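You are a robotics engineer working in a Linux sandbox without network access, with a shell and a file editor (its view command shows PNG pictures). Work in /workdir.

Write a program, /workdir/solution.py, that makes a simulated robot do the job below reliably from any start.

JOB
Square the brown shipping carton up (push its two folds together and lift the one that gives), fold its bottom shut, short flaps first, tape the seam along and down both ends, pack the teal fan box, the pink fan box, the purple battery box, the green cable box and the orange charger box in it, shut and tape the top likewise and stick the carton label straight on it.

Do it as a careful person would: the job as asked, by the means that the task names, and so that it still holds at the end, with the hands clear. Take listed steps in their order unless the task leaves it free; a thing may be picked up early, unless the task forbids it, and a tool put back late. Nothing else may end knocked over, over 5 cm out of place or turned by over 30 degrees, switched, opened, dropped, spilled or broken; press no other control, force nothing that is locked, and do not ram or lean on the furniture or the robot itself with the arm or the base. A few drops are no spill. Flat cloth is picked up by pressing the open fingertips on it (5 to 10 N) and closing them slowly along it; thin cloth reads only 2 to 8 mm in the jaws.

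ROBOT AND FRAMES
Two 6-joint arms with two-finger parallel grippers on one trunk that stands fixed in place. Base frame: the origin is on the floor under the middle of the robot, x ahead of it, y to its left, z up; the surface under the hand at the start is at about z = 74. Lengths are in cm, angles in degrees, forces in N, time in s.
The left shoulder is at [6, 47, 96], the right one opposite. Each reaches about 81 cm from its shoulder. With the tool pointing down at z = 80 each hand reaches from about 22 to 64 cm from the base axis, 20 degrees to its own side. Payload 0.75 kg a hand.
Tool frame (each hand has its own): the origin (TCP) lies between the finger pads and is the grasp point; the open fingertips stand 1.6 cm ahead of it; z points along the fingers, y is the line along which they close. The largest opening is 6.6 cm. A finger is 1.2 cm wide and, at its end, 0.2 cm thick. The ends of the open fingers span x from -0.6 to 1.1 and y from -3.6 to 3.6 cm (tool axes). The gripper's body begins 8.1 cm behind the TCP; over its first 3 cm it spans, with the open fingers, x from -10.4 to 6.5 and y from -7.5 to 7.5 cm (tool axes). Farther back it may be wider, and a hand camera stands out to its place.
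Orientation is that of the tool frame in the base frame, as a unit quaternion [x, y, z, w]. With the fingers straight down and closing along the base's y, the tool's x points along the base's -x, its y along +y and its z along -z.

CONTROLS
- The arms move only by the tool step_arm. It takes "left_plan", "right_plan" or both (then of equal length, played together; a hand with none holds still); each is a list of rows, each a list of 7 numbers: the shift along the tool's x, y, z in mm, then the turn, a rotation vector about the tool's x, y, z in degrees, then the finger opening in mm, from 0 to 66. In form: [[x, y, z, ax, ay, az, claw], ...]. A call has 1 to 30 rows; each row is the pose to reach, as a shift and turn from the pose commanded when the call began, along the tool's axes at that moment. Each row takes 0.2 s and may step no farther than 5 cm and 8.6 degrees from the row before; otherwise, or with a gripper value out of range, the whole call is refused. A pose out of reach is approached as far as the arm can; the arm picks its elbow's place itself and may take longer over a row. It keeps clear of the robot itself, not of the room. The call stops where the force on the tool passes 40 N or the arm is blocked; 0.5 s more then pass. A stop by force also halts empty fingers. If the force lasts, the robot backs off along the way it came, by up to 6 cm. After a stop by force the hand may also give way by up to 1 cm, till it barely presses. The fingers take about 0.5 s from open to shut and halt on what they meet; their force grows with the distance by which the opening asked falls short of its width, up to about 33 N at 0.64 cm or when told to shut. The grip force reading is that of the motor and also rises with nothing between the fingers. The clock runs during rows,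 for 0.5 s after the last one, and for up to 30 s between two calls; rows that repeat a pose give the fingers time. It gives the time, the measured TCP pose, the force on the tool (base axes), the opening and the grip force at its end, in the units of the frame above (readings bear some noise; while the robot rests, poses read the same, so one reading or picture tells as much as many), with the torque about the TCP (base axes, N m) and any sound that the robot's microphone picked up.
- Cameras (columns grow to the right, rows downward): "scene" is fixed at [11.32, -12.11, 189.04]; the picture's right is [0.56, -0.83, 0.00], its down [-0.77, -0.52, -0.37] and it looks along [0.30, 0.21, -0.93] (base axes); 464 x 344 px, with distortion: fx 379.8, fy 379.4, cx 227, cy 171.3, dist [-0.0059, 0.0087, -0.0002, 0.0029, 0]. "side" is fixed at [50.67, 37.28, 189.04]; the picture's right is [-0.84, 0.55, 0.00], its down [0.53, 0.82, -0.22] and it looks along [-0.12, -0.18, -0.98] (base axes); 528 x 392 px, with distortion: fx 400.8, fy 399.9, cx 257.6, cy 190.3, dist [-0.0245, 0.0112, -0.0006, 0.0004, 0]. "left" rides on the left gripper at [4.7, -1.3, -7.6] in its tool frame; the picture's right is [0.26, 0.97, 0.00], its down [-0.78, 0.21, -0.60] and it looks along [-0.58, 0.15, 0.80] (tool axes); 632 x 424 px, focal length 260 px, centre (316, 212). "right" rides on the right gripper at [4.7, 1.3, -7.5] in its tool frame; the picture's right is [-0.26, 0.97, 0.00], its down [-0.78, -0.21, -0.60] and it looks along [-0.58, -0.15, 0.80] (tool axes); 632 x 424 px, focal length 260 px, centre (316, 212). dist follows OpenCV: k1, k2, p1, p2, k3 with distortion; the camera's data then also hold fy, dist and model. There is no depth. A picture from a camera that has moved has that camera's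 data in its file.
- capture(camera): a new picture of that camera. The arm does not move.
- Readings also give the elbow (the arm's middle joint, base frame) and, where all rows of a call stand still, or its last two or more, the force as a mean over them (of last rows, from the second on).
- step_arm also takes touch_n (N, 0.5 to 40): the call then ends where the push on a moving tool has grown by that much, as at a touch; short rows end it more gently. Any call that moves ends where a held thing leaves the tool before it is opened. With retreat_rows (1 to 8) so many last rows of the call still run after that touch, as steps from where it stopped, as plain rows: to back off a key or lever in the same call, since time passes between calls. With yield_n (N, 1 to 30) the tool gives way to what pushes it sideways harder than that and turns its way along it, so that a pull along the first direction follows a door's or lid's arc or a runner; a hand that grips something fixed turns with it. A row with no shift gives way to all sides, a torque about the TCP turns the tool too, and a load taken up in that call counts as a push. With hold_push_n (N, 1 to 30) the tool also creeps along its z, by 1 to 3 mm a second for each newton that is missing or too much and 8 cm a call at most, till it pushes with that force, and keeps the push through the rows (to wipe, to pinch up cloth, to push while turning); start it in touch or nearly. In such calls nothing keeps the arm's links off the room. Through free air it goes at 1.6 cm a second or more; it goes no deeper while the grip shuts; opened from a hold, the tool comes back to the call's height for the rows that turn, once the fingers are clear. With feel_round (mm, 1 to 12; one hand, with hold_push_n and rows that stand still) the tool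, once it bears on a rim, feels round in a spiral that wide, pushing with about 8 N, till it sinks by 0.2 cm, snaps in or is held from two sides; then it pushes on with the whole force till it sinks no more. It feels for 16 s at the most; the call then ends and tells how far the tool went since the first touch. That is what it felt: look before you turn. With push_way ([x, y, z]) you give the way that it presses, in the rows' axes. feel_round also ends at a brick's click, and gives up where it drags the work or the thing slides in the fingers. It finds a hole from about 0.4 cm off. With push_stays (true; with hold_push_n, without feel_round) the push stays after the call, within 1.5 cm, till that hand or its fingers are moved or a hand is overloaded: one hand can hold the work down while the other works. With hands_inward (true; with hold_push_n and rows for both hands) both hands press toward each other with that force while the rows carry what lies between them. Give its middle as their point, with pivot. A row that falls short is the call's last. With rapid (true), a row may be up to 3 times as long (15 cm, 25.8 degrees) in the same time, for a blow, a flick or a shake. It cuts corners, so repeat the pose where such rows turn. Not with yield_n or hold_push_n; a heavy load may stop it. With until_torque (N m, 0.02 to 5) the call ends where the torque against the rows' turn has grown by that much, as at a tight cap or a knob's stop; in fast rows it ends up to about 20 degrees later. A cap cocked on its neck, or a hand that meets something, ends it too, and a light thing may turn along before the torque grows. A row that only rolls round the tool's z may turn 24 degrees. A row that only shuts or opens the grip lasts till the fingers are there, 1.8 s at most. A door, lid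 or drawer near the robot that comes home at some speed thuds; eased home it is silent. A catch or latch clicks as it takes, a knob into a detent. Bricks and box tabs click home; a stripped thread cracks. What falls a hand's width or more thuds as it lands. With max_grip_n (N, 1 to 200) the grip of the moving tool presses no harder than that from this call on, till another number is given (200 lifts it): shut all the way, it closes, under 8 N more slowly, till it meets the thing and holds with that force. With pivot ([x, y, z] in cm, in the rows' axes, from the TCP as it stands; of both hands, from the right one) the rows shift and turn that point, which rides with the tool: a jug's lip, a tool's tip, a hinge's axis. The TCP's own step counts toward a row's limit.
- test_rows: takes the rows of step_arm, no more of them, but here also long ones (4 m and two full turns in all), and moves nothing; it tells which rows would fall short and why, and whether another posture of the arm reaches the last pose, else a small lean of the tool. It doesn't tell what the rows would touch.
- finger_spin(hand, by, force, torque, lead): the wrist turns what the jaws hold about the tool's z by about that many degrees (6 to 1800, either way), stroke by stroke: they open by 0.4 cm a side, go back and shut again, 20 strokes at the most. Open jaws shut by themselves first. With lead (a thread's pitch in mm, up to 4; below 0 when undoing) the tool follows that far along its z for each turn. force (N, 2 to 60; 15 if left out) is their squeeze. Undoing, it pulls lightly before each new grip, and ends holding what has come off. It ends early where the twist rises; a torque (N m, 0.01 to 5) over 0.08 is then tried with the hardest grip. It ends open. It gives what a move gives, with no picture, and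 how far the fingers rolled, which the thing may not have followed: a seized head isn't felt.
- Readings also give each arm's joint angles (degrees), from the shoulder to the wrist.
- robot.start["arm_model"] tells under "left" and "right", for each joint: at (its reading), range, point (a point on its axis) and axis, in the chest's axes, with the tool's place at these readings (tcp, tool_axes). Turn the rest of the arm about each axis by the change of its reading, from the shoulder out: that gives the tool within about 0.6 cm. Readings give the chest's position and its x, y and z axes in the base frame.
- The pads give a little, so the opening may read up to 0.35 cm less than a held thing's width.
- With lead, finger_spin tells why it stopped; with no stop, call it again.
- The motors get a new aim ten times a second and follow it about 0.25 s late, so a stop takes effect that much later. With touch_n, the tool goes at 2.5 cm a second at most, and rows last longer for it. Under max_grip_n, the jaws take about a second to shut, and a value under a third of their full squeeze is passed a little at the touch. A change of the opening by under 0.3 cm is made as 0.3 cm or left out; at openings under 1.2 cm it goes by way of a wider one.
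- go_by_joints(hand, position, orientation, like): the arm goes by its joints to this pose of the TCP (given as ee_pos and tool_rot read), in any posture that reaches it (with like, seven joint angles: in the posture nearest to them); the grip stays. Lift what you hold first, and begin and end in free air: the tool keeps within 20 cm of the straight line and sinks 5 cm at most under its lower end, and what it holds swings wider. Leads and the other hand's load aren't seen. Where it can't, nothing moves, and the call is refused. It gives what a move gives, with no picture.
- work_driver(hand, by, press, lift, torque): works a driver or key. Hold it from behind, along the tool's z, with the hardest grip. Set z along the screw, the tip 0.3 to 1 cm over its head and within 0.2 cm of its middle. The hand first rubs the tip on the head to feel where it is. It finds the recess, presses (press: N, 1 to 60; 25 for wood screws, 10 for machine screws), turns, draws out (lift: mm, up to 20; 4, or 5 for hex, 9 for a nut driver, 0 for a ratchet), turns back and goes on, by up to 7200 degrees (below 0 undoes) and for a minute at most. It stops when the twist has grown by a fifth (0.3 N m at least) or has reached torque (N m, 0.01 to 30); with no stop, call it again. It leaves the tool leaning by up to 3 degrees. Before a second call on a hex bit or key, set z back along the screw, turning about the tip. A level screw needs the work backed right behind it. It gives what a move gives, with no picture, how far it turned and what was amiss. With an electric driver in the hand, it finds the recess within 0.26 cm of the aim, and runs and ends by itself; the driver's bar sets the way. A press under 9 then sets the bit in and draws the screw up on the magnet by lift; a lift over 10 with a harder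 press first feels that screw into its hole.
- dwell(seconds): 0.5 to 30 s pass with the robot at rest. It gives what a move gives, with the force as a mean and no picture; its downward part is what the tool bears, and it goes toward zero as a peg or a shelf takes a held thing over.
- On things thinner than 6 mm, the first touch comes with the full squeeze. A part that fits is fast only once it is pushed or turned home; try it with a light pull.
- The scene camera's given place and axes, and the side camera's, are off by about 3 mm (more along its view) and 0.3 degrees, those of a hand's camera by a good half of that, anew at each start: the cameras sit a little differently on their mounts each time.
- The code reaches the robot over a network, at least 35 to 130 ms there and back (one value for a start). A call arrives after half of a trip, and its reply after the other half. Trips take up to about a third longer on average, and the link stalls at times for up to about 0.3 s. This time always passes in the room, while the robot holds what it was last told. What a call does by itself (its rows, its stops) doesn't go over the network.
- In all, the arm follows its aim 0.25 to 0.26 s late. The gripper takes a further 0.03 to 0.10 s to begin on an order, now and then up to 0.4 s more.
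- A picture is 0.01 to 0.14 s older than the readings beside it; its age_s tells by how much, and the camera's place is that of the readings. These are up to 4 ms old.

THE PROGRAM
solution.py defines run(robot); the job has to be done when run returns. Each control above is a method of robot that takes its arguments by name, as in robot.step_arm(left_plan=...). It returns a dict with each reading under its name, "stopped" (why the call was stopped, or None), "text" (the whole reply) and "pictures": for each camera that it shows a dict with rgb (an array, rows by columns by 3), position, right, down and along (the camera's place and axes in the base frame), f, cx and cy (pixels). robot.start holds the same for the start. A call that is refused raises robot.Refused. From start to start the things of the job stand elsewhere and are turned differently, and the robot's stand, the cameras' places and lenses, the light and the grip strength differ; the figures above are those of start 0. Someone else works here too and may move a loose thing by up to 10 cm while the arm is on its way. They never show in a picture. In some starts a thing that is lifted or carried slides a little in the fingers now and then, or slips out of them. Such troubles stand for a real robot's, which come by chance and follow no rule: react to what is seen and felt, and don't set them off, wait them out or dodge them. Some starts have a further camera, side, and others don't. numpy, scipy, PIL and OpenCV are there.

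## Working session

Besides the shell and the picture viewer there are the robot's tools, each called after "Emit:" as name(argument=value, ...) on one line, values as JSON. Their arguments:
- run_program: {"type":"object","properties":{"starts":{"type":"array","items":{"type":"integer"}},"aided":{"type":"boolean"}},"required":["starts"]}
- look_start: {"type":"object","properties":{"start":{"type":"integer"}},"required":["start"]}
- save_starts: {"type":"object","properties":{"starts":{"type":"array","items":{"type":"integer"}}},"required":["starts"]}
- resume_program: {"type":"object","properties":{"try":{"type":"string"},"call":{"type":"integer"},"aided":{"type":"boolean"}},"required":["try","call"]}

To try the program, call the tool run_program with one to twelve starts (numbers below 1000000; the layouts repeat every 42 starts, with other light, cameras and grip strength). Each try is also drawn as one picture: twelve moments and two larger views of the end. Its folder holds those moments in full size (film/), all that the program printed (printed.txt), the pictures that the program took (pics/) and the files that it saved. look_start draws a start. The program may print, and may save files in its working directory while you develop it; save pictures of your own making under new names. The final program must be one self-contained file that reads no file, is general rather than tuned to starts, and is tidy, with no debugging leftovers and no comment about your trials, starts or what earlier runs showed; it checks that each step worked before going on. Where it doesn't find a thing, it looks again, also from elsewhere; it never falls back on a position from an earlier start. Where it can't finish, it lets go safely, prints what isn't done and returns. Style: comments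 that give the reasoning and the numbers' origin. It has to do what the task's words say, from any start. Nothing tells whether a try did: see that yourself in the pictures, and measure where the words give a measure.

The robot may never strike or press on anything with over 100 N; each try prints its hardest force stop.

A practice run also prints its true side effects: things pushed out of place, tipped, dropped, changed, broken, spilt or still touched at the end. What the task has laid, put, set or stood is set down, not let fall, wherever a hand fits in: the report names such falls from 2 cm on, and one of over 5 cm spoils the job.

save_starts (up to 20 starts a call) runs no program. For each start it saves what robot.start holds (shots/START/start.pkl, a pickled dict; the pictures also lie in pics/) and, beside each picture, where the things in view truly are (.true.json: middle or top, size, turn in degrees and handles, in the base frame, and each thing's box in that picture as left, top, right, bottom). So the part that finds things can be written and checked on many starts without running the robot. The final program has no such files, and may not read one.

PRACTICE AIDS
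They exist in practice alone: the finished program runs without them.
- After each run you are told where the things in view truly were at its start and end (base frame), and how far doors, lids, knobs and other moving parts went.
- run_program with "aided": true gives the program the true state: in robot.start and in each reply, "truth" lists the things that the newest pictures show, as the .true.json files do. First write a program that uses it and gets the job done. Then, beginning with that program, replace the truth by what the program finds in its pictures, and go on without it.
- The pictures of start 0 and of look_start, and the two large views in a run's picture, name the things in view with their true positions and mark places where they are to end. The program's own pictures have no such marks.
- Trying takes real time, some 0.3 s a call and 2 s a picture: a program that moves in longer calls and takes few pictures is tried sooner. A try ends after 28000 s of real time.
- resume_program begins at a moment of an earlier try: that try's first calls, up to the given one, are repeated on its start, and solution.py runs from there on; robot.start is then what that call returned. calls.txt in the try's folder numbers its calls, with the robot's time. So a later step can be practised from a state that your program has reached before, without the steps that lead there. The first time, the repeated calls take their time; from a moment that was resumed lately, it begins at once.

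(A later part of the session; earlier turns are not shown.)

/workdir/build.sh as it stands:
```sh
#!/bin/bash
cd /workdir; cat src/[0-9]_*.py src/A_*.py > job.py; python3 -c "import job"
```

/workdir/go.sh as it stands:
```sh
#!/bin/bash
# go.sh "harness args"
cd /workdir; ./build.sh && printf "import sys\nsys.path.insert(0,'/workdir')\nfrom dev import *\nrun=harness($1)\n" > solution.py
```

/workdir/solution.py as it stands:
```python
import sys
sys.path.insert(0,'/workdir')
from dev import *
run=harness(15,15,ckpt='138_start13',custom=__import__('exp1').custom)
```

```bash
cd /workdir && cat dev.py && cat lg.sh al.sh
```

```text
"""development harness: logging, checkpoints, peeks"""
import sys,pickle,glob,os,time,traceback,inspect
sys.path.insert(0,'/workdir')
import job
from job import *
from PIL import Image,ImageDraw
np.set_printoptions(precision=1,suppress=True,linewidth=200)
import builtins
def print(*a,**k):
    with open('log.txt','a') as fh: builtins.print(*a,file=fh,**k)
job.print=print
class Proxy:
    def __init__(s,robot,n=0): s._r=robot; s.n=n; s.start=robot.start; s.last=robot.start; s.truth=robot.start.get('truth',[]); s.Refused=robot.Refused; s.clock=0; s.pics=[]
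    def __getattr__(s,k):
        if k.startswith('_'): raise AttributeError(k)
        fn=getattr(s._r,k)
        def call(**kw):
            r=fn(**kw); s.n+=1; s.kw=kw; s.truth=r.get('truth',s.truth); s.clock=r.get('clock',s.clock)
            if k!='capture':
                s.last=r
                odd={a[:40]:str(b)[:60] for a,b in r.items() if any(w in a for w in('reach','stopped in','heard','left the','slid'))}
                if odd: print('   !',s.n,odd,*([[(f(r[h+'_ee_pos']),f(r[h+'_ft_force'],0)) for h in ('left','right')]] if set(odd)!={'heard'} else []))
            return r
        return call
    def __getstate__(s): return {'n':s.n}
def f(v,n=1): return ' '.join(f'{x:.{n}f}' for x in v)
def state(truth,names=()):
    out=[]
    for t in truth:
        n=t['name'].replace('brown shipping carton','').strip()
        if 'now' in t:
            if abs(t['now'])>0.5 and not ('wall' in n and abs(t['now']-90)<3) and not ('bottom' in n and abs(t['now']-90)<1): out.append(''.join(w[0] for w in n.split())+f"{t['now']:.0f}")
        elif n=='': out.append(f"C[{f(t['centre'])}]{t['yaw']:.0f}/{t['tilt']}")
        elif 'gun' in n and 'gun' in names and 'handles' in t:
            c=np.array(t['centre']); d=c-np.array(t['handles'][0]); h=rot(Z,t['yaw'])@X
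            phi=-np.degrees(np.arctan2(d[2],d@h))+10.95; cs,sn=cos(phi),sin(phi)
            out.append(f"gun[{f(c)}]{t['yaw']:.0f}/{t.get('tilt')} roller[{f(c+14.1*(h*cs-Z*sn)-5*(h*sn+Z*cs))}]{phi:.0f}")
        elif any(w in n for w in names): out.append(f"{n.split()[0]}[{f(t.get('centre',t.get('top')))}]{t['yaw']:.0f}/{t.get('tilt')}")
    return ' '.join(sorted(out))
def harness(first=0,last=99,ckpt=None,peek=(),log=(),cams=None,names=(),custom=None,pre=None,size=30,every=lambda w:True,follow=False,skip=(),retry=True):
    def run(robot):
        P=Proxy(robot)
        if ckpt:
            J=pickle.load(open(glob.glob(f'/workdir/runs/{ckpt}*/ck{first}.pkl')[0],'rb')); P.n=J.arms.robot.n
            J.arms.robot=J.eyes.robot=P
            off=max(np.linalg.norm(a.reading[0]-robot.start[a.name+'_ee_pos']) for a in J.both)
            print('resumed, hands off by',round(off,2),state(P.truth))
            for a in J.both: a.way=Way(**vars(a.way))
            J.arms.take(robot.start); J.wall=getattr(J,'wall',65)
            if off>0.4 and not any(a.way.push.any() for a in J.both): J.arms.zero(*J.both)
        else: J=Job(P)
        cur=[first]; shots=[]; move=Arms.move; grip=Arms.grip
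        def note(arms,where):
            with open('all.txt','a') as fh: builtins.print(f'#{P.n} {where}',*[f"{a.name[0].upper()} p[{f(a.here(a.way.at).point)}] e[{f(a.here(a.way.at).point-a.way.point)}] P[{f(a.way.push,0)}] F[{f(a.force,0)}] o{a.opening:.2f} s[{f(a.sag)}]" for a in arms],file=fh)
            if cur[0] not in log and cur[0] not in peek or not every(where): return
            if cur[0] in peek:
                for c in cams or J.eyes.fixed:
                    v=View(P.capture(camera=c)['pictures'][c],1)
                    if c in J.eyes.fixed and J.carton:
                        px,d=v.project((list(arms)[-1].here().point if follow else J.carton(0,0,12))[None]); r=size*v.focal[0]/d[0]; u,w=px[0]
                        im=Image.fromarray(v.rgb).crop((u-r,w-r*.8,u+r,w+r*.8)).resize((300,240),Image.BICUBIC)
                    else: im=Image.fromarray(v.rgb).resize((300,240))
                    ImageDraw.Draw(im).text((2,2),f'{P.n} {where}',fill=(255,255,0)); shots.append(im)
            print(f'#{P.n} {where}',*[f"{a.name[0].upper()} {'p['+f(a.here(a.way.at).point)+'] ' if a.load else ''}e[{f(a.here(a.way.at).point-a.way.point)}] F[{f(a.force,0)}] o{a.opening:.1f}" for a in arms],'|',state(P.truth,names))
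        def caller():
            fr=inspect.stack()[2]; return f'{fr.function}:{fr.lineno}'
        def moved(self,paths,*a,**k):
            w=caller()
            try: move(self,paths,*a,**k)
            finally:
                if not w.startswith(('withdraw','settle')): note(list(paths),w)
        def gripped(self,claw,*arms,**k): w=caller(); grip(self,claw,*arms,**k); note(arms,w)
        Arms.move=moved; Arms.grip=gripped; J.move=J.arms.move
        hand,room=Eyes.hand,Eyes.room; views=[]
        def keep(v): views.append((cur[0],P.n,{k:x for k,x in vars(v).items() if k not in('masks','sums','hsv')},P.truth))
        def hand2(self,arm): v=hand(self,arm); keep(v); return v
        def room2(self): V=room(self); [keep(v) for v in V]; return V
        Eyes.hand,Eyes.room=hand2,room2
        def failed(e):
            W=Image.new('RGB',(1264,848))
            for j,c in enumerate(robot.start['pictures']): W.paste(Image.fromarray(P.capture(camera=c)['pictures'][c]['rgb']).resize((632,424)),(j%2*632,j//2*424))
            W.save(f'fail{P.n}.png')
            print('FAILED in',cur[0],'call',P.n,repr(e)[:90],state(P.truth,names),[f'{t.name}:{t.lineno}' for t in traceback.extract_tb(e.__traceback__)[1:] if t.name not in('moved','gripped')])
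        try:
            if pre: pre(J)
            if custom: custom(J,P)
            for i,(name,step) in enumerate(J.steps()):
                if i<first or i>last or custom or i in skip: continue
                cur[0]=i; t=time.process_time()
                def watched():
                    try: step()
                    except (Trouble,robot.Refused) as e: failed(e); raise
                if not (J.attempt(name,watched) if retry else watched() or 1): print('GAVE UP'); break
                c=J.carton; print(f'== {i} {name}: call {P.n} t={P.clock:.0f} cpu={time.process_time()-t:.0f} carton {c.x:.1f} {c.y:.1f} {c.yaw:.0f} |',state(P.truth,names))
                mv=J.move; J.move=None; pickle.dump(J,open(f'ck{i+1}.pkl','wb')); J.move=mv
        except Exception as e:
            failed(e)
        finally:
            Arms.move,Arms.grip,Eyes.hand,Eyes.room=move,grip,hand,room
            pickle.dump(views,open('views.pkl','wb'))
            for k in range(0,len(shots),24):
                S=shots[k:k+24]; W=Image.new('RGB',(300*min(6,len(S)),240*-(-len(S)//6)))
                for j,im in enumerate(S): W.paste(im,(j%6*300,j//6*240))
                W.save(f'peek{k//24}.png')
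    return run
def load_views(run):
    out=[]
    for step,n,d,T in pickle.load(open(glob.glob(f'/workdir/runs/{run}*/views.pkl')[0],'rb')):
        v=View.__new__(View); v.__dict__.update(d,sums={},step=step,n=n,truth=T); out.append(v)
    return out
def quick_top(J):
    J.find_carton(OPEN_CARTON,*J.both); J.dip=3; J.choose_spot(38.5,5.4); J.stand_up(5.4,90); J.find_carton(OPEN_CARTON,*J.both)
    J.shut(10.4); J.first_strip(10.4)
#!/bin/bash
# lg.sh RUN [regex to drop]
for d in /workdir/runs/$1*; do echo "--- $d"; grep -v "'heard': '[rips, na]*'}\|as much as was asked\|^While [^l]\|${2:-^zzz}" $d/log.txt | sed 's/np.float64//g' | sed -E 's/([0-9]\.[0-9][0-9])[0-9]+/\1/g; s/ label\[[^ ]* [^ ]* [^ ]*//; s/ carton\[[^ ]* [^ ]* 81.5[^ ]*//; s/ cpu=[0-9]*//; s/^(== [0-9]+) [^:]*: call/\1/; s/ [blfr][bt]f-?[12]\b//g; s/the force on the tool passed its limit at/F/g; s/\(the readings are from[^)]*\)?//' | cut -c1-${W:-220}; done
#!/bin/bash
# al.sh RUN from to : moves between these calls, without the sag
awk -v a=$2 -v b=$3 '{n=substr($1,2)+0} n>=a&&n<=b' /workdir/runs/$1*/all.txt | sed -E 's/ s\[[^]]*\]//g; s/ P\[-?0 -?0 -?0\]//g; s/-0\.0/0/g; s/\b0\.0\b/0/g' | cut -c1-${W:-200}
```

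```bash
cd /workdir && ./go.sh "0,17,names=('label',)" && cat solution.py && cat src/1_arms.py
```

```text
import sys
sys.path.insert(0,'/workdir')
from dev import *
run=harness(0,17,names=('label',))
"""Squares, tapes, packs, shuts and labels the shipping carton.

Lengths are in cm, angles in degrees, forces in N, all in the base frame unless said otherwise.
"""
import itertools
from dataclasses import dataclass, field, replace
from functools import cached_property

import cv2
import numpy as np
from scipy.optimize import minimize
from scipy.spatial.transform import Rotation


class Trouble(Exception):
    """A step that cannot be finished."""


# ---------------------------------------------------------------------------------------------
# Geometry
# ---------------------------------------------------------------------------------------------

X, Y, Z = np.eye(3)
TABLE = 74.0


def vec(*values):
    return np.array(values, float)


def unit(v):
    return v / np.linalg.norm(v)


def turned(rotvec):
    """The rotation matrix of a rotation vector in degrees."""
    return cv2.Rodrigues(np.radians(np.asarray(rotvec, float)))[0]


def rot(axis, degrees):
    return turned(axis * degrees)


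def rotvec(matrix):
    return Rotation.from_matrix(matrix).as_rotvec(degrees=True)


def sin(degrees):
    return np.sin(np.radians(degrees))


def cos(degrees):
    return np.cos(np.radians(degrees))


def wrap(degrees, period=360):
    return (degrees + period / 2) % period - period / 2


def heading(v):
    return np.degrees(np.arctan2(v[1], v[0]))


@dataclass(frozen=True)
class Place:
    """A level frame on the table. Called with (x, y, height) it gives that point in the base frame."""
    x: float
    y: float
    yaw: float = 0.0

    @property
    def axes(self):
        return rot(Z, self.yaw)

    def __call__(self, x=0.0, y=0.0, z=0.0):
        return vec(self.x, self.y, TABLE) + self.axes @ vec(x, y, z)

    def local(self, points):
        return (points - self()) @ self.axes

    def moved(self, x=0.0, y=0.0, yaw=0.0):
        return Place(*self(x, y)[:2], self.yaw + yaw)

    def toward(self, other, share):
        return Place(*(a + (b - a) * share for a, b in zip(vars(self).values(), vars(other).values())))

    def distance(self, other):
        return np.hypot(self.x - other.x, self.y - other.y)


# ---------------------------------------------------------------------------------------------
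# The arms
# ---------------------------------------------------------------------------------------------

# Links and joint ranges as robot.start["arm_model"] gives them. Its third joint never moves.
UPPER_ARM, UPPER_ARM_LEAN, FOREARM, HAND = 30.594, 11.31, 30.0, 20.0
JOINT_RANGE = np.array([[-175, 175], [-104, 70], [2, 178], [-175, 175], [-105, 126], [-175, 175]])
LEVEL = np.column_stack([-Z, Y, X])  # the tool pointing ahead, its small camera underneath

# The joints are springs with friction: N m per radian, from how far they give under a known push,
# and the degrees by which each stays behind its aim.
STIFFNESS = vec(77, 265, 260, 44, 96, 10)
FRICTION_LAG = vec(0.17, 0.55, 0.27, 0.12, 0.2, 0.22)

TCP = vec(0, 0, 0)
TIP = vec(0, 0, 1.7)  # the fingertips, in the tool's axes
OPEN = 6.6


def pointing(azimuth, dip, roll=0):
    """Tool axes: pointing to that azimuth and so far below level. At roll 0 the fingers close level."""
    return rot(Z, azimuth) @ rot(Y, dip) @ LEVEL @ rot(Z, roll)


DOWN = pointing(0, 90)


@dataclass(frozen=True)
class Way:
    """A station on a hand's path: the point `at` of the tool stands at `point` and pushes with `push`."""
    point: np.ndarray
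    axes: np.ndarray
    claw: float = None
    push: np.ndarray = field(default_factory=lambda: np.zeros(3))
    at: np.ndarray = field(default_factory=TIP.copy)
    cocked: bool = False  # the wrist bent upward; it starts bent downward

    @property
    def tcp(self):
        return self.point - self.axes @ self.at

    def shifted(self, by, **changes):
        return replace(self, point=self.point + by, **changes)

    def backed(self, by, **changes):
        return self.shifted(-by * self.axes[:, 2], **changes)

    def toward(self, other, share):
        """On the straight way to the other station, turning about that one's tool point."""
        start = self.tcp + self.axes @ other.at
        return replace(other, point=start + (other.point - start) * share,
                       axes=self.axes @ turned(rotvec(self.axes.T @ other.axes) * share),
                       push=self.push + (other.push - self.push) * share)


class Arm:
    """One arm. Its poses are true ones: the readings with the joints' offsets put right."""

    def __init__(self, name):
        self.name = name
        self.side = 1 if name == "left" else -1  # the sign of y on this arm's side
        self.shoulder = vec(6, 47 * self.side, 96)
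        self.offset = np.zeros(6)  # true minus read joint angles
        self.mount = np.zeros(6)   # shift and turn of the camera on the hand
        self.sag = np.zeros(6)     # where the joints come to rest in free air, less their aim
        self.sense = np.zeros(6)   # the way each joint last turned
        self.load = None           # weight and centre (tool axes) of a heavy thing in the hand

    def read(self, reply):
        self.angles = np.delete(reply[self.name + "_joint angles"], 2)
        self.reading = (vec(*reply[self.name + "_ee_pos"]),
                        Rotation.from_quat(reply[self.name + "_tool_rot"]).as_matrix())
        self.opening = reply[self.name + "_opening"]
        self.force = vec(*reply[self.name + "_ft_force"])

    def restart(self, claw):
        """Goes on from where the arm stands, as the robot does after a stop."""
        self.sent = self.reading
        self.command = self.angles.astype(float)
        self.aim = self.wanted = self.angles + self.offset
        self.sense = np.zeros(6)
        self.way = replace(self.here(), claw=claw)

    def here(self, at=TIP):
        tcp, axes = self.forward(self.angles + self.offset)
        return Way(tcp + axes @ at, axes, at=at, cocked=self.angles[4] + self.offset[4] < 0)

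    def chain(self, q):
        """Each joint's axis and a point on it, and the tool's axes."""
        m = -self.side
        base = rot(Z, m * q[0])
        elbow = self.shoulder + base @ rot(Y, q[1] + UPPER_ARM_LEAN) @ Z * UPPER_ARM
        fore = base @ rot(Y, q[1] + q[2] - 90)
        wrist = elbow + fore @ X * FOREARM
        rolled = fore @ rot(X, m * q[3])
        tool = rolled @ rot(Y, q[4]) @ rot(X, m * q[5]) @ LEVEL
        axes = np.array([m * Z, base @ Y, base @ Y, m * fore @ X, rolled @ Y, m * tool @ Z])
        return axes, np.array([self.shoulder, self.shoulder, elbow, wrist, wrist, wrist]), tool

    def forward(self, q):
        _, points, tool = self.chain(q)
        return points[-1] + tool @ Z * HAND, tool

    def solve(self, way, spare=1.0, joints=6):
        """The station's joint angles; None if one of the first `joints` has under 4 degrees times `spare` left."""
        m = -self.side
        wrist = way.tcp - way.axes @ Z * HAND - self.shoulder
        out, span = np.hypot(*wrist[:2]), np.linalg.norm(wrist)
        if not 8 < span < UPPER_ARM + FOREARM - 0.2 * spare:
            return None
        rise = np.degrees(np.arctan2(wrist[2], out)
                          + np.arccos((UPPER_ARM ** 2 + span ** 2 - FOREARM ** 2) / (2 * UPPER_ARM * span)))
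        slope = np.degrees(np.arctan2(wrist[2] - UPPER_ARM * sin(rise), out - UPPER_ARM * cos(rise)))
        w = (rot(Z, heading(wrist)) @ rot(Y, -slope)).T @ way.axes @ LEVEL.T
        shoulder = 90 - rise - UPPER_ARM_LEAN
        q = vec(m * heading(wrist), shoulder, 90 - shoulder - slope, m * heading((-w[2, 0], w[1, 0])),
                np.degrees(np.arccos(np.clip(w[0, 0], -1, 1))), m * heading((w[0, 2], w[0, 1])))
        if way.cocked:
            q[3:] = wrap(q[3] + 180), -q[4], wrap(q[5] + 180)
        inside = (q > JOINT_RANGE[:, 0] + 4 * spare) & (q < JOINT_RANGE[:, 1] - 4 * spare)
        return q if inside[:joints].all() else None

    def joints(self, way):
        q = self.solve(way)
        if q is None:
            raise Trouble(f"the {self.name} hand does not reach {np.round(way.point)}")
        return q

    def reaching(self, way):
        """The station with the tool leaned away from the shoulder as far as the arm's length asks."""
        axis = unit(np.cross(way.point - self.shoulder, Z))
        leaned = (replace(way, axes=rot(axis, lean) @ way.axes) for lean in range(0, 45, 4))
        return next((station for station in leaned if self.solve(station, spare=4, joints=2) is not None), way)

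    def give(self, q, way):
        """The degrees by which the joints must be aimed beyond q for the push and the load."""
        axes, points, tool = self.chain(q)
        tcp = points[-1] + tool @ Z * HAND

        def bend(force, at):
            return np.degrees((np.cross(tcp + tool @ at - points, force) * axes).sum(1) / 100 / STIFFNESS)

        # The robot takes a hand that stays 8 cm behind its aim for blocked.
        pushing = bend(way.push, way.at)
        pushing *= 6.5 / max(np.linalg.norm(self.forward(q + pushing)[0] - tcp), 6.5)
        return pushing + (bend(self.load[0] * Z, self.load[1]) if self.load else 0)

    def asked(self, way):
        """About the angles that are asked for at this station; by these the robot keeps clear of itself."""
        return self.joints(way) - self.offset - self.sag

    def command_for(self, q, way):
        """The joint angles to ask for, so that the joints truly get to q."""
        wanted = q + self.give(q, way) - self.sag
        change = wanted - self.wanted
        self.sense = np.where(np.abs(change) > 0.02, np.sign(change), self.sense)
        self.aim, self.way, self.wanted = q, way, wanted
        return wanted + FRICTION_LAG * self.sense - self.offset


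class Arms:
    """Moves both arms along stations, in rows that step_arm takes."""

    ROW_SHIFT, ROW_TURN, ROWS = 4.8, 8.3, 30  # a little under the limits of step_arm

    def __init__(self, robot):
        self.robot = robot
        self.left, self.right = self.both = Arm("left"), Arm("right")
        self.heard, self.calls = [], 0
        self.take(robot.start)
        for arm in self.both:
            arm.restart(min(arm.opening, OPEN))

    def take(self, reply):
        self.calls += 1
        # A row that falls short shifts all later ones, so it counts as a stop.
        self.stopped = reply["stopped"] or next((key for key in reply if "out of reach" in key), None)
        self.heard += [str(value) for key, value in reply.items() if "heard" in key]
        for arm in self.both:
            arm.read(reply)
            if reply["stopped"]:  # it sets the commanded poses of both hands to the measured ones
                arm.sent, arm.command = arm.reading, arm.angles

    def go_by_joints(self, arm, pose, angles):
        self.take(self.robot.go_by_joints(
            hand=arm.name, position=pose[0].tolist(), orientation=Rotation.from_matrix(pose[1]).as_quat().tolist(),
            like=np.insert(angles, 2, 0).tolist()))
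        arm.restart(arm.way.claw)
        if not self.stopped:
            arm.sent, arm.command = pose, angles

    def zero(self, *arms):
        """Rows count from a commanded pose that no reading shows; go_by_joints sets it outright."""
        for arm in arms:
            self.go_by_joints(arm, arm.reading, arm.angles)

    def move(self, paths, step=3.0, turn=7.0, hold=0, swing=False, touching=False, **options):
        """Takes each arm of `paths` through its stations, at `step` cm and `turn` degrees a row.

        With `swing` the joints turn evenly instead of the tool going straight. Unless a hand pushes
        or is `touching`, what it falls short at the end is made good in the moves that follow.
        """
        paths = {arm: path if isinstance(path, list) else [path] for arm, path in paths.items()}
        commands = {arm: [] for arm in paths}
        for arm, path in paths.items():
            if path[0].cocked != arm.way.cocked:  # rows do not take the wrist through its straight position
                angles = arm.asked(path[0])
                self.go_by_joints(arm, arm.forward(angles), angles)
        for leg in range(max(map(len, paths.values()))):
            ends, count = {}, 1
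            for arm, path in paths.items():
                end = path[min(leg, len(path) - 1)]
                end = replace(end, claw=arm.way.claw) if end.claw is None else end
                ends[arm] = arm.way, arm.aim, end, arm.joints(end)
                count = max(count, np.linalg.norm(end.point - arm.way.toward(end, 0).point) / step,
                            np.linalg.norm(rotvec(arm.way.axes.T @ end.axes)) / turn,
                            np.linalg.norm(end.push - arm.way.push) / 4,
                            np.abs(ends[arm][3] - arm.aim).max() / 14)
            count = int(np.ceil(count - 1e-6))
            for arm, (start, q_start, end, q_end) in ends.items():
                for share in np.arange(1, count + 1) / count:
                    way = start.toward(end, share)
                    q = q_start + (q_end - q_start) * share if swing else arm.joints(way)
                    commands[arm].append((arm.command_for(q, way), way.claw))
        self.play({arm: rows + rows[-1:] * hold for arm, rows in commands.items()}, **options)
        for arm in paths:
            if not (self.stopped or touching or arm.way.push.any()):
                arm.sag += 0.8 * np.clip(arm.angles + arm.offset - arm.aim, -1.5, 1.5)
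        if self.stopped and "as much as was asked" not in self.stopped:
            why = self.stopped
            if "out of reach" in why:
                self.zero(*paths)
            raise Trouble(f"the arm was stopped: {why}")

    def touch(self, arm, way, force, step):
        """Goes toward the station until the hand meets something, and tells how far above it that is.

        The joints' friction alone may stop it, so only a second stop at the same height counts.
        """
        height = np.inf
        for _ in range(5):
            self.move({arm: way}, step=step, touching=True, touch_n=force)
            before, height = height, (arm.here(way.at).point - way.point)[2]
            if not self.stopped or before - height < 0.15:
                break
        self.push_again()
        return height

    def push_again(self):
        """A stop of one hand takes the other's push off as well."""
        for arm in self.both:
            if arm.way.push.any():
                self.move({arm: arm.way})

    def play(self, commands, **options):
        """Sends rows of joint angles and openings, split where a row would be too long."""
        rows = {arm: [] for arm in commands}
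        for row in zip(*commands.values()):
            for count in itertools.count(1):
                parts = {arm: [arm.forward(arm.command + (q - arm.command) * k / count)
                               for k in range(1, count + 1)] for arm, (q, _) in zip(commands, row)}
                if count > 30 or all(self.short([(rows[arm] or [arm.sent])[-1]] + poses)
                                     for arm, poses in parts.items()):
                    break
            for arm, (q, claw) in zip(commands, row):
                rows[arm] += [(*pose, claw) for pose in parts[arm]]
                arm.command = q
        for first in range(0, len(rows[arm]), self.ROWS):
            plans = {}
            for arm in commands:
                origin, axes = arm.sent
                chunk = rows[arm][first:first + self.ROWS]
                plans[arm.name + "_plan"] = [
                    np.r_[(p - origin) @ axes * 10, rotvec(axes.T @ r), claw * 10].tolist() for p, r, claw in chunk]
                arm.sent = chunk[-1][:2]
            self.take(self.robot.step_arm(**plans, **options))
            if self.stopped:
                for arm in commands:
                    arm.restart(arm.way.claw)
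                return

    def short(self, poses):
        return all(np.linalg.norm(b[0] - a[0]) < self.ROW_SHIFT
                   and np.linalg.norm(rotvec(a[1].T @ b[1])) < self.ROW_TURN for a, b in zip(poses, poses[1:]))

    def settle(self, *arms, within=0.25):
        """Repeats the last station until the hands truly stand there."""
        for _ in range(3):
            if all(np.linalg.norm(arm.here(arm.way.at).point - arm.way.point) < within for arm in arms):
                return
            self.move({arm: arm.way for arm in arms})

    def wait(self, seconds):
        self.take(self.robot.dwell(seconds=seconds))

    def grip(self, claw, *arms, **options):
        """Opens or shuts the fingers; such a row lasts until they are there."""
        for arm in arms:
            arm.way = replace(arm.way, claw=claw)
        self.take(self.robot.step_arm(**{arm.name + "_plan": [[0] * 6 + [claw * 10]] for arm in arms}, **options))
```

Emit:
run_program(starts=[0,30,4], aided=true)

```text
start 0: the program ran to its end; ended at 916 s after 643 calls; force stops 0; side effects: none; picture: runs/145_start0/film.png
truly, at the start (base frame, cm): brown shipping carton middle [40.9, 17.8, 74.2], turned -93.0 degrees; teal fan box middle [38.7, 37.8, 77.3], turned -7.0 degrees; brown shipping carton inside top [36.4, 18.0, 83.3], turned -93.0 degrees; pink fan box middle [48.0, 48.9, 77.3], turned 175.0 degrees; purple battery box middle [23.4, 54.9, 75.2], turned -101.0 degrees; green cable box middle [45.5, 59.1, 75.2], turned 5.0 degrees; orange charger box middle [31.3, 58.6, 75.7], turned -82.0 degrees; carton label middle [45.5, -39.3, 81.5], turned -68.0 degrees; brown shipping carton back bottom flap middle [30.4, 0.3, 75.2], turned to 0.0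 degrees (shut 90.0, open 0.0); brown shipping carton back wall middle [40.0, -0.2, 75.2], turned to 178.0 degrees (shut 90.0, open 0.0); brown shipping carton front bottom flap middle [31.3, 18.2, 74.2], turned to 0.0 degrees (shut 90.0, open 0.0); brown shipping carton left bottom flap middle [31.8, 21.7, 74.9], turned to 0.0 degrees (shut 90.0, open 0.0); brown shipping carton back top flap middle [49.6, -0.7, 75.2], turned to 0.0 degrees (shut 90.0, open 0.0); brown shipping carton left wall middle [41.1, 21.3, 74.9], turned to 2.0 degrees (shut 90.0, open 0.0); brown shipping carton front top flap middle [50.5, 17.3, 74.2], turned to 0.0 degrees (shut 90.0, open 0.0); red tape gun middle [39.1, -21.9, 76.9], turned 2.0 degrees
truly, at the end (base frame, cm): brown shipping carton middle [29.2, 3.8, 79.2], turned 89.0 degrees; teal fan box middle [44.5, 4.1, 78.0], turned -91.0 degrees; brown shipping carton inside top [38.4, 3.7, 74.8], turned 89.0 degrees; pink fan box middle [32.4, 4.3, 78.0], turned 89.0 degrees; purple battery box middle [43.2, 3.4, 82.5], turned -2.0 degrees; green cable box middle [33.7, 3.4, 82.5], turned 179.0 degrees; orange charger box middle [38.5, 9.6, 76.4], turned -89.0 degrees; carton label middle [45.5, -39.3, 81.5], turned -68.0 degrees; brown shipping carton left top flap middle [38.2, -4.3, 84.1], turned to 88.1 degrees (shut 90.0, open 0.0); brown shipping carton right top flap middle [38.6, 11.9, 84.1], turned to 88.2 degrees (shut 90.0, open 0.0); brown shipping carton front top flap middle [32.8, 3.8, 87.1], turned to 51.7 degrees (shut 90.0, open 0.0); brown shipping carton left wall middle [38.2, -8.9, 79.2], turned to 89.2 degrees (shut 90.0, open 0.0); brown shipping carton right wall middle [38.6, 16.5, 79.2], turned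 to 89.2 degrees (shut 90.0, open 0.0); red tape gun middle [25.5, -33.8, 76.9], turned -71.0 degrees; brown shipping carton back top flap middle [44.0, 3.8, 87.1], turned to 52.8 degrees (shut 90.0, open 0.0); brown shipping carton left bottom flap middle [38.2, -4.3, 74.5], turned to 89.7 degrees (shut 90.0, open 0.0)
truly, parts that move: brown shipping carton back bottom flap turns from 90 (shut) to 0 (open) degrees: 0 at the start, -0.9 to 90.3 on the way, 90 at the end; brown shipping carton back wall turns from 90 (shut) to 0 (open) degrees: 178 at the start, 45 to 178 on the way, 90.8 at the end; brown shipping carton front bottom flap turns from 90 (shut) to 0 (open) degrees: 0 at the start, 0 to 90.3 on the way, 90 at the end; brown shipping carton left bottom flap turns from 90 (shut) to 0 (open) degrees: 0 at the start, -1 to 109.5 on the way, 89.7 at the end; brown shipping carton back top flap turns from 90 (shut) to 0 (open) degrees: 0 at the start, -16.6 to 90.3 on the way, 52.8 at the end; brown shipping carton left wall turns from 90 (shut) to 0 (open) degrees: 2 at the start, 2 to 135 on the way, 89.2 at the end; brown shipping carton front top flap turns from 90 (shut) to 0 (open) degrees: 0 at the start, -17.9 to 90.3 on the way, 51.7 at the end; brown shipping carton left top flap turns from 90 (shut) to 0 (open) degrees: 0 at the start, -1.6 to 105.8 on the way, 88.1 at the end

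start 30: the program ran to its end; ended at 151 s after 109 calls; force stops 1, the hardest at 40 N; side effects: none; picture: runs/145_start30/film.png
truly, at the start (base frame, cm): teal fan box middle [61.9, 44.7, 77.3], turned 3.0 degrees; brown shipping carton inside top [49.0, 24.2, 83.3], turned -96.0 degrees; pink fan box middle [62.7, 60.0, 77.3], turned -155.0 degrees; purple battery box middle [43.6, 42.0, 75.2], turned -4.0 degrees; green cable box middle [45.5, 48.6, 75.2], turned -11.0 degrees; orange charger box middle [37.6, 56.8, 75.7], turned 72.0 degrees; carton label middle [50.1, -30.5, 81.5], turned -121.0 degrees; brown shipping carton back bottom flap middle [41.9, 6.9, 75.2], turned to 0.0 degrees (shut 90.0, open 0.0); brown shipping carton right bottom flap middle [41.9, 3.4, 74.5], turned to -0.0 degrees (shut 90.0, open 0.0); brown shipping carton left bottom flap middle [44.7, 28.2, 74.9], turned to 0.0 degrees (shut 90.0, open 0.0); brown shipping carton right wall middle [51.1, 2.3, 74.5], turned to 2.0 degrees (shut 90.0, open 0.0); brown shipping carton back wall middle [51.5, 5.8, 75.2], turned to 178.0 degrees (shut 90.0, open 0.0); brown shipping carton front bottom flap middle [43.9, 24.8, 74.2], turned to 0.0 degrees (shut 90.0, open 0.0); brown shipping carton left wall middle [53.8, 27.2, 74.9], turned to 2.0 degrees (shut 90.0, open 0.0); red tape gun middle [52.5, -16.4, 76.9], turned -8.0 degrees; brown shipping carton back top flap middle [61.0, 4.8, 75.2], turned to 0.0 degrees (shut 90.0, open 0.0)
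truly, at the end (base frame, cm): teal fan box middle [61.9, 44.7, 77.3], turned 3.0 degrees; brown shipping carton inside top [43.0, 26.2, 83.3], turned -95.0 degrees; pink fan box middle [62.7, 60.0, 77.3], turned -155.0 degrees; purple battery box middle [43.1, 42.2, 75.2], turned -6.0 degrees; green cable box middle [45.5, 48.6, 75.2], turned -11.0 degrees; orange charger box middle [37.6, 56.8, 75.7], turned 72.0 degrees; carton label middle [50.1, -30.5, 81.5], turned -121.0 degrees; brown shipping carton left bottom flap middle [38.5, 30.2, 74.9], turned to 0.0 degrees (shut 90.0, open 0.0); brown shipping carton front bottom flap middle [37.8, 26.7, 74.2], turned to 0.1 degrees (shut 90.0, open 0.0); brown shipping carton left wall middle [47.7, 29.3, 74.9], turned to 2.0 degrees (shut 90.0, open 0.0); brown shipping carton back bottom flap middle [36.2, 8.8, 75.2], turned to 0.0 degrees (shut 90.0, open 0.0); label feeder middle [52.3, -31.8, 77.7], turned -121.0 degrees; red tape gun middle [52.5, -16.4, 76.9], turned -8.0 degrees; brown shipping carton right bottom flap middle [36.3, 5.2, 74.5], turned to 0.0 degrees (shut 90.0, open 0.0); brown shipping carton back wall middle [45.8, 7.9, 75.2], turned to 178.0 degrees (shut 90.0, open 0.0)
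truly, parts that move: brown shipping carton back bottom flap turns from 90 (shut) to 0 (open) degrees: 0 at the start, 0 to 0 on the way, 0 at the end; brown shipping carton right bottom flap turns from 90 (shut) to 0 (open) degrees: -0 at the start, -0 to -0 on the way, 0 at the end; brown shipping carton left bottom flap turns from 90 (shut) to 0 (open) degrees: 0 at the start, 0 to 0 on the way, 0 at the end; brown shipping carton right wall turns from 90 (shut) to 0 (open) degrees: 2 at the start, 2 to 2 on the way, 2 at the end; brown shipping carton back wall turns from 90 (shut) to 0 (open) degrees: 178 at the start, 178 to 178 on the way, 178 at the end; brown shipping carton front bottom flap turns from 90 (shut) to 0 (open) degrees: 0 at the start, 0 to 0.1 on the way, 0.1 at the end; brown shipping carton left wall turns from 90 (shut) to 0 (open) degrees: 2 at the start, 2 to 2 on the way, 2 at the end; brown shipping carton back top flap turns from 90 (shut) to 0 (open) degrees: 0 at the start, 0 to 0 on the way, 0 at the end

start 4: the program ran to its end; ended at 804 s after 520 calls; force stops 0; side effects: none; picture: runs/145_start4/film.png
truly, at the start (base frame, cm): brown shipping carton middle [34.0, 14.0, 74.2], turned -90.0 degrees; teal fan box middle [43.0, 33.5, 77.3], turned 0.0 degrees; brown shipping carton inside top [29.5, 14.0, 83.3], turned -90.0 degrees; pink fan box middle [48.8, 48.7, 77.3], turned 158.0 degrees; purple battery box middle [31.7, 55.0, 75.2], turned -158.0 degrees; green cable box middle [22.7, 35.8, 75.2], turned 164.0 degrees; orange charger box middle [22.9, 45.2, 75.7], turned -108.0 degrees; carton label middle [44.5, -39.0, 81.5], turned -90.0 degrees; brown shipping carton back wall middle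 [34.0, -4.0, 75.2], turned to 178.0 degrees (shut 90.0, open 0.0); brown shipping carton back top flap middle [43.6, -4.0, 75.2], turned to 0.0 degrees (shut 90.0, open 0.0); brown shipping carton right wall middle [34.0, -7.5, 74.5], turned to 2.0 degrees (shut 90.0, open 0.0); brown shipping carton back bottom flap middle [24.4, -4.0, 75.2], turned to 0.0 degrees (shut 90.0, open 0.0); brown shipping carton front top flap middle [43.6, 14.0, 74.2], turned to 0.0 degrees (shut 90.0, open 0.0); brown shipping carton left wall middle [34.0, 17.5, 74.9], turned to 2.0 degrees (shut 90.0, open 0.0); brown shipping carton front bottom flap middle [24.4, 14.0, 74.2], turned to 0.0 degrees (shut 90.0, open 0.0); brown shipping carton left top flap middle [43.2, 17.5, 74.9], turned to 0.0 degrees (shut 90.0, open 0.0)
truly, at the end (base frame, cm): brown shipping carton middle [48.0, 4.5, 79.2], turned -91.0 degrees; carton label middle [44.5, -39.0, 81.5], turned -90.0 degrees; brown shipping carton left top flap middle [38.8, 13.0, 83.9], turned to 90.0 degrees (shut 90.0, open 0.0); brown shipping carton right top flap middle [38.9, -3.3, 83.9], turned to 90.0 degrees (shut 90.0, open 0.0); brown shipping carton left wall middle [38.9, 17.5, 79.2], turned to 91.3 degrees (shut 90.0, open 0.0); brown shipping carton right wall middle [38.7, -7.8, 79.2], turned to 91.3 degrees (shut 90.0, open 0.0); red tape gun middle [35.4, -26.5, 76.9], turned 13.0 degrees; brown shipping carton back top flap middle [34.2, 5.1, 84.3], turned to 90.3 degrees (shut 90.0, open 0.0); brown shipping carton front top flap middle [43.4, 4.6, 84.3], turned to 90.2 degrees (shut 90.0, open 0.0); brown shipping carton back wall middle [29.7, 5.1, 79.2], turned to 88.7 degrees (shut 90.0, open 0.0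); label feeder middle [47.1, -39.0, 77.7], turned -90.0 degrees
truly, parts that move: brown shipping carton back wall turns from 90 (shut) to 0 (open) degrees: 178 at the start, 45 to 178 on the way, 88.7 at the end; brown shipping carton back top flap turns from 90 (shut) to 0 (open) degrees: 0 at the start, -19.5 to 90.3 on the way, 90.3 at the end; brown shipping carton right wall turns from 90 (shut) to 0 (open) degrees: 2 at the start, 2 to 135 on the way, 91.3 at the end; brown shipping carton back bottom flap turns from 90 (shut) to 0 (open) degrees: 0 at the start, -0.8 to 90.3 on the way, 90 at the end; brown shipping carton front top flap turns from 90 (shut) to 0 (open) degrees: 0 at the start, -17 to 90.3 on the way, 90.2 at the end; brown shipping carton left wall turns from 90 (shut) to 0 (open) degrees: 2 at the start, 2 to 135 on the way, 91.3 at the end; brown shipping carton front bottom flap turns from 90 (shut) to 0 (open) degrees: 0 at the start, 0 to 90.3 on the way, 90.1 at the end; brown shipping carton left top flap turns from 90 (shut) to 0 (open) degrees: 0 at the start, -1 to 105.9 on the way, 90 at the end
```

```bash
cd /workdir && ./lg.sh 145 "changed by as much\|^approach\|^apart\|^level\|^tube\|^headstand\|^creased\|^corner\|^grip"
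```

```text
--- /workdir/runs/145_start0
== 0 26 t=33 carton 40.3 8.5 -3 | C[40.9 17.8 74.2]-93/0 bw178 lw2 rw2
roomiest [40.3  8.5 -2.6] 0 14.0
== 1 64 t=109 carton 40.6 3.6 -3 | C[40.7 3.7 74.2]-93/0
== 2 77 t=132 carton 33.5 4.2 0 | C[24.6 4.3 88.1]-90/90
== 3 96 t=179 carton 33.6 4.2 -0 | C[25.1 4.5 88.1]-86/90
taped 0.0 [-1  1  0  0  1  1  1  0  1  0  1  1  1  0  1  1 11  1  1  0  0  0  0  0]
   ! 105 {'stopped in row 5 (right hand)': 'the held thing left the tool; the commanded pose is now the '} [('33.5 13.1 95.0', '-0 0 5'), ('31.6 -24.1 84.1', '0 0 0')]
taped 0.0 [-1  0  0 -1  0  1  1  0  0  0  0  1  0  0  0  1 12  0  1 -1 -1  0  0  0]
aim [0.7 0.6 0.1 0.4] [ 3.3  3.4 -4.1]
strip ['rip, rip', 'rip, rip', 'rip', 'snap']
taped 18.8 [34 33 33 32 32 32 31 31 31 31 31 30 31 31 31 33 28 41 41 40 40 40 40 40]
== 4 146 t=252 carton 34.3 5.0 3 | C[25.3 4.5 88.1]-86/90
== 5 178 t=292 carton 31.4 4.0 0 | C[40.7 4.2 88.1]91/90
taped 4.60 [69 69 54 37 34 30  1 -1  0  0  0  0  0  0  1  2  3  3  1  0  1  0  0  0]
aim [1.1 0.6 0.3 0.2] [ 3.7  4.6 -0.6]
aim [0.3 0.6 0.3 0.2] [-4.5 -4.5 -7. ]
strip ['rip', 'rip, rip, rip', 'rip', 'snap']
   ! 211 {'stopped in row 5 (right hand)': 'the held thing left the tool; the commanded pose is now the '} [('30.9 16.9 94.7', '-0 -1 3'), ('33.3 -24.3 102.6', '-0 -1 0')]
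FAILED in 6 call 215 Trouble('the arm was stopped: stopped in row 5 (right hand): the held thing left the tool; C[40.7 4.2 88.1]91/90 ['<lambda>:1941', 'tape_right_end:1648', 'return_gun:1537', 'put_gun:1523', 'move:323'
taped 18.8 [68 68 68 68 35 34 30 31 31 30 31 31 31 30 31 33 27 40 37 36 36 36 36 36]
== 6 225 t=352 carton 31.3 4.2 1 | C[40.7 4.2 88.1]91/90
side {'up': np.float32(0.76), 'far': np.float32(0.39), 'down': np.float32(0.38)}
side {'up': np.float32(0.40), 'far': np.float32(0.77), 'down': np.float32(0.39)}
side {'up': np.float32(0.40), 'far': np.float32(0.39), 'down': np.float32(0.75)}
== 7 255 t=398 carton 38.0 4.2 -0 | C[29.1 4.2 79.2]90/90
== 8 275 t=426 carton 38.1 4.4 -0 | C[29.1 4.2 79.2]90/90
== 9 294 t=454 carton 38.1 4.4 -0 | C[29.1 4.2 79.2]90/90
== 10 315 t=485 carton 38.1 4.4 -0 | C[29.1 4.2 79.2]90/90
== 11 335 t=515 carton 38.1 4.3 -0 | C[29.1 4.2 79.2]90/90
== 12 355 t=543 carton 38.1 4.3 -0 | C[29.0 4.2 79.2]90/90
== 13 382 t=601 carton 38.0 4.2 0 | C[29.0 4.2 79.2]90/90 btf90 ftf90 ltf90 rtf90
taped 0.0 [ 0  0  0  0  0  0 -1  0  0  0 -1  0  0  0  0  3  1  1  1  0  0  0 16 37]
taped 0.0 [ 0  1  0  0  0  0  0  0  0  0  0  0  0  0  0  3  1  1 -1  0  0  0 13 36]
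taped 0.0 [-1  0  0  1  0  0  0  0  0  0  0  0  0  0  1  3  1  1  1  0 -1  0 13 36]
taped 0.0 [-1  0  0  0  0  0  0  0  0  0  0  0  1  1  1  3  1  0  0 -1  1  0 13 36]
taped 0.0 [ 0  1  0  0  0  0 -1  0  0  0  0  0  0  0  0  3  1  1  1  0  0  0 14 36]
FAILED in 14 call 533 Trouble('the tape does not take') C[29.0 4.2 79.2]90/90 btf90 ftf90 ltf90 rtf90 ['<lambda>:1945', 'tape_right_end:1649']
taped 4.0 [38 38 38 37 38  3  0  0 -1 -1 -1  1  2 -3 -1 -1 -1  1  0  0 -1  0 11 37]
taped 0.0 [ 0  0  0  1  0  0  0  0 -1  0  0  0  0  0  1  2  1  1  0 -1  1  1 14 37]
   ! 584 {'right hand out of reach, approached as f': "row 5 (row 5: the arm would meet the robot's body; short by "} [('37.9 13.2 86.1', '-0 -1 19'), ('22.0 -29.5 82.5', '1 -0 2')]
taped 0.0 [ 0  0  0  0  0  0  0  0  0  0  0  0  0  1  1  2  1  1  0 -1  0  0 13 36]
   ! 597 {'right hand out of reach, approached as f': "row 4 (row 4: the arm would meet the robot's body; short by "} [('37.9 13.2 86.1', '-0 0 18'), ('21.3 -25.5 84.1', '0 1 2')]
FAILED in 14 call 601 Refused('it found no way there; nothing moved') C[29.0 4.2 79.2]90/90 btf90 ftf90 ltf90 rtf90 ['<lambda>:1945', 'tape_right_end:1642', 'take_gun:1509', 'move:322', 'zero:285', 'go_by_joints:275', 'c
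taped 4.2 [37 37 37 37 38 15  0  0 -1 -1 -1  1  2 -2 -2  0  0  1  0  0  0  0 11 36]
   ! 617 {'right hand out of reach, approached as f': "row 3 (row 3: the arm would meet the robot's body; short by "} [('38.0 17.7 85.3', '1 4 19'), ('21.0 -25.6 84.8', '0 1 2')]
taped 4.2 [37 37 38 38 38 29  0  0  0  0 -1  1  2 -3 -2  0  0  1  0  0 -1  0  9 37]
   ! 630 {'right hand out of reach, approached as f': "row 3 (row 3: the arm would meet the robot's body; short by "} [('38.0 16.6 85.7', '-2 1 18'), ('21.1 -25.7 84.5', '0 0 2')]
FAILED in 14 call 634 Refused('it found no way there; nothing moved') C[29.2 3.8 79.2]89/90 btf53 ftf52 rtf88 ['<lambda>:1945', 'tape_right_end:1642', 'take_gun:1509', 'move:322', 'zero:285', 'go_by_joints:275', 'call:18
GAVE UP
--- /workdir/runs/145_start30
== 0 26 t=33 carton 53.0 14.1 -7 | lw2
roomiest [45.  12.6 -6.5] 0 6.4
roomiest [45.8 12.5 -6.6] 0 0.8
   ! 52 {'stopped in row 6 (left hand)': 'the arm was blocked (hand on something outside); the command'} [('47.8 36.5 76.1', '0 -1 2'), ('43.4 -7.3 76.2', '-3 -3 0')]
FAILED in 1 call 56 Trouble('the arm was stopped: stopped in row 6 (left hand): the arm was blocked (hand on s C[46.9 23.3 74.2]-96/0 bw178 lw2 rw2 ['square:1142', 'open_flat:1132', 'prise:1069', 'go:1047', 'move:323']
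roomiest [46.6 14.4 -5.9] 0 3.0
   ! 80 {'stopped in row 6 (left hand)': 'the arm was blocked (hand on something outside); the command'} [('48.3 38.5 76.0', '1 0 -0'), ('44.7 -5.5 76.1', '-4 -5 0')]
FAILED in 1 call 84 Trouble('the arm was stopped: stopped in row 6 (left hand): the arm was blocked (hand on s C[47.4 25.3 74.2]-95/0 bw178 lw2 rw2 ['square:1142', 'open_flat:1132', 'prise:1069', 'go:1047', 'move:323']
roomiest [44.2 13.  -5.2] 0 5.4
   ! 98 {'stopped in row 3 (right hand)': 'F 40 N (the readings'} [('47.4 30.7 77.0', '-1 -0 -1'), ('45.4 3.5 77.6', '-2 -2 1')]
FAILED in 1 call 102 Trouble('the arm was stopped: stopped in row 3 (right hand): the force on the tool passed  bw178 lw2 rw2 ['square:1142', 'open_flat:1131', 'make_room:1007', 'move:323']
GAVE UP
--- /workdir/runs/145_start4
== 0 26 t=33 carton 34.0 4.9 1 | C[34.0 14.0 74.2]-90/0 bw178 lw2 rw2
roomiest [34.   4.9  0.9] -3 0.0
== 1 64 t=108 carton 35.2 2.9 3 | C[35.3 2.6 74.2]-88/0
== 2 77 t=130 carton 34.4 3.8 1 | C[25.3 3.8 88.1]-89/90
== 3 96 t=178 carton 34.6 3.6 1 | C[25.8 3.9 88.1]-86/90
taped 0.0 [ 0  1 -1  0  0  0  0  0  0  1  2  1  2  1  1  1  0  1  0  1  0  1  0  0]
aim [3.2 0.5 0.1 0.4] [ 3.   1.6 -4.7]
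aim [-0.1  0.5  0.1  0.4] [-0.6 -0.2 -2.3]
strip ['rip, rip', 'rip, rip', 'rip', 'snap']
taped 18.8 [33 33 33 33 32 31 31 31 31 31 31 32 32 31 31 34 26 42 40 38 37 38 38 38]
== 4 140 t=243 carton 34.9 5.2 4 | C[25.8 4.1 88.1]-86/90
== 5 172 t=286 carton 35.5 4.2 -2 | C[44.8 3.9 88.1]88/90
taped 7.0 [30 31 30 30 31 31 32 31 25  1  0  0  0 -1  0  2  2  6  2  0  1  0  0 -1]
aim [1.4 0.6 0.2 0.2] [ 4.5  4.6 -0.7]
aim [0.2 0.6 0.2 0.2] [-5.6 -4.4 -8.5]
strip ['rip, rip', 'rip, rip, rip', 'rip', 'snap']
taped 18.8 [32 33 32 32 31 31 31 31 30 30 31 31 31 32 32 36 30 43 41 38 40 39 39 39]
== 6 214 t=352 carton 35.6 4.4 -2 | C[44.8 4.0 88.1]88/90
side {'up': np.float32(0.79), 'far': np.float32(0.39), 'down': np.float32(0.40)}
side {'up': np.float32(0.39), 'far': np.float32(0.76), 'down': np.float32(0.39)}
side {'up': np.float32(0.40), 'far': np.float32(0.39), 'down': np.float32(0.77)}
== 7 245 t=399 carton 38.5 3.8 1 | C[29.3 3.8 79.2]91/90
== 8 265 t=427 carton 38.5 4.0 1 | C[29.3 3.8 79.3]91/90
== 9 284 t=455 carton 38.5 4.0 1 | C[29.3 3.7 79.2]91/90
== 10 305 t=484 carton 38.5 4.0 1 | C[29.3 3.7 79.2]91/90
== 11 326 t=513 carton 38.5 4.0 1 | C[29.3 3.7 79.2]91/90
== 12 346 t=547 carton 38.5 4.0 1 | C[29.3 4.1 79.2]91/90
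== 13 373 t=605 carton 38.4 4.1 1 | C[29.0 4.2 79.2]92/90 btf90 ftf90 ltf90 rtf90
taped 0.0 [ 1  0  0  0  0  0  0  0  0 -1  0 -1 -1  0  0  3  0  1  0  1  0  1 26 37]
aim [1.6 0.6 0.1 0.4] [ 4.6  5.1 -3.5]
aim [0.1 0.6 0.1 0.4] [-4.7 -3.6 -5.8]
strip ['rip, rip', 'rip, rip', 'rip', 'rip, snap, rip', 'snap']
taped 18.8 [33 33 32 32 32 31 32 31 31 31 30 31 31 31 31 32 19 38 38 37 39 37 38 36]
== 14 415 t=667 carton 38.2 4.6 2 | C[29.0 4.2 79.2]92/90 btf90 ftf90 ltf90 rtf90
== 15 454 t=722 carton 38.9 5.0 -1 | C[48.0 4.6 79.2]-90/90 btf90 ftf90 ltf90 rtf90
taped 4.60 [32 33 32 33 33 24  3 -1  0  0  1  1  0  0  0  1  1  0  2 -1  0  3 21 38]
aim [ 1.3  0.6 -0.1  0.3] [ 3.9  4.4 -2.7]
aim [-0.1  0.6 -0.1  0.3] [ 7.5  6.  -2.9]
strip ['rip, rip', 'rip, rip, rip', 'rip', 'rip, snap, rip', 'rip', 'snap']
taped 18.8 [32 32 32 32 32 31 32 31 31 31 31 32 31 31 32 33 30 37 39 40 41 39 37 37]
== 16 500 t=792 carton 38.9 5.2 -1 | C[48.0 4.5 79.2]-91/90 btf90 ftf90 ltf90 rtf90
stuck (array([27.1, 15.8,  0. ]), (-46.07))
stuck (array([27.2, 16.5,  0. ]), (-82.14))
FAILED in 17 call 509 Trouble('no label lies straight on the carton') C[48.0 4.5 79.2]-91/90 btf90 ftf90 ltf90 rtf90 ['stick_label:1898']
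stuck (array([25.4, 14.4,  0. ]), (0.79))
stuck (array([25.4, 14.4,  0. ]), (0.79))
== 17 520 t=804 carton 38.9 5.0 -1 | C[48.0 4.5 79.2]-91/90 btf90 ftf90 ltf90 rtf90
```

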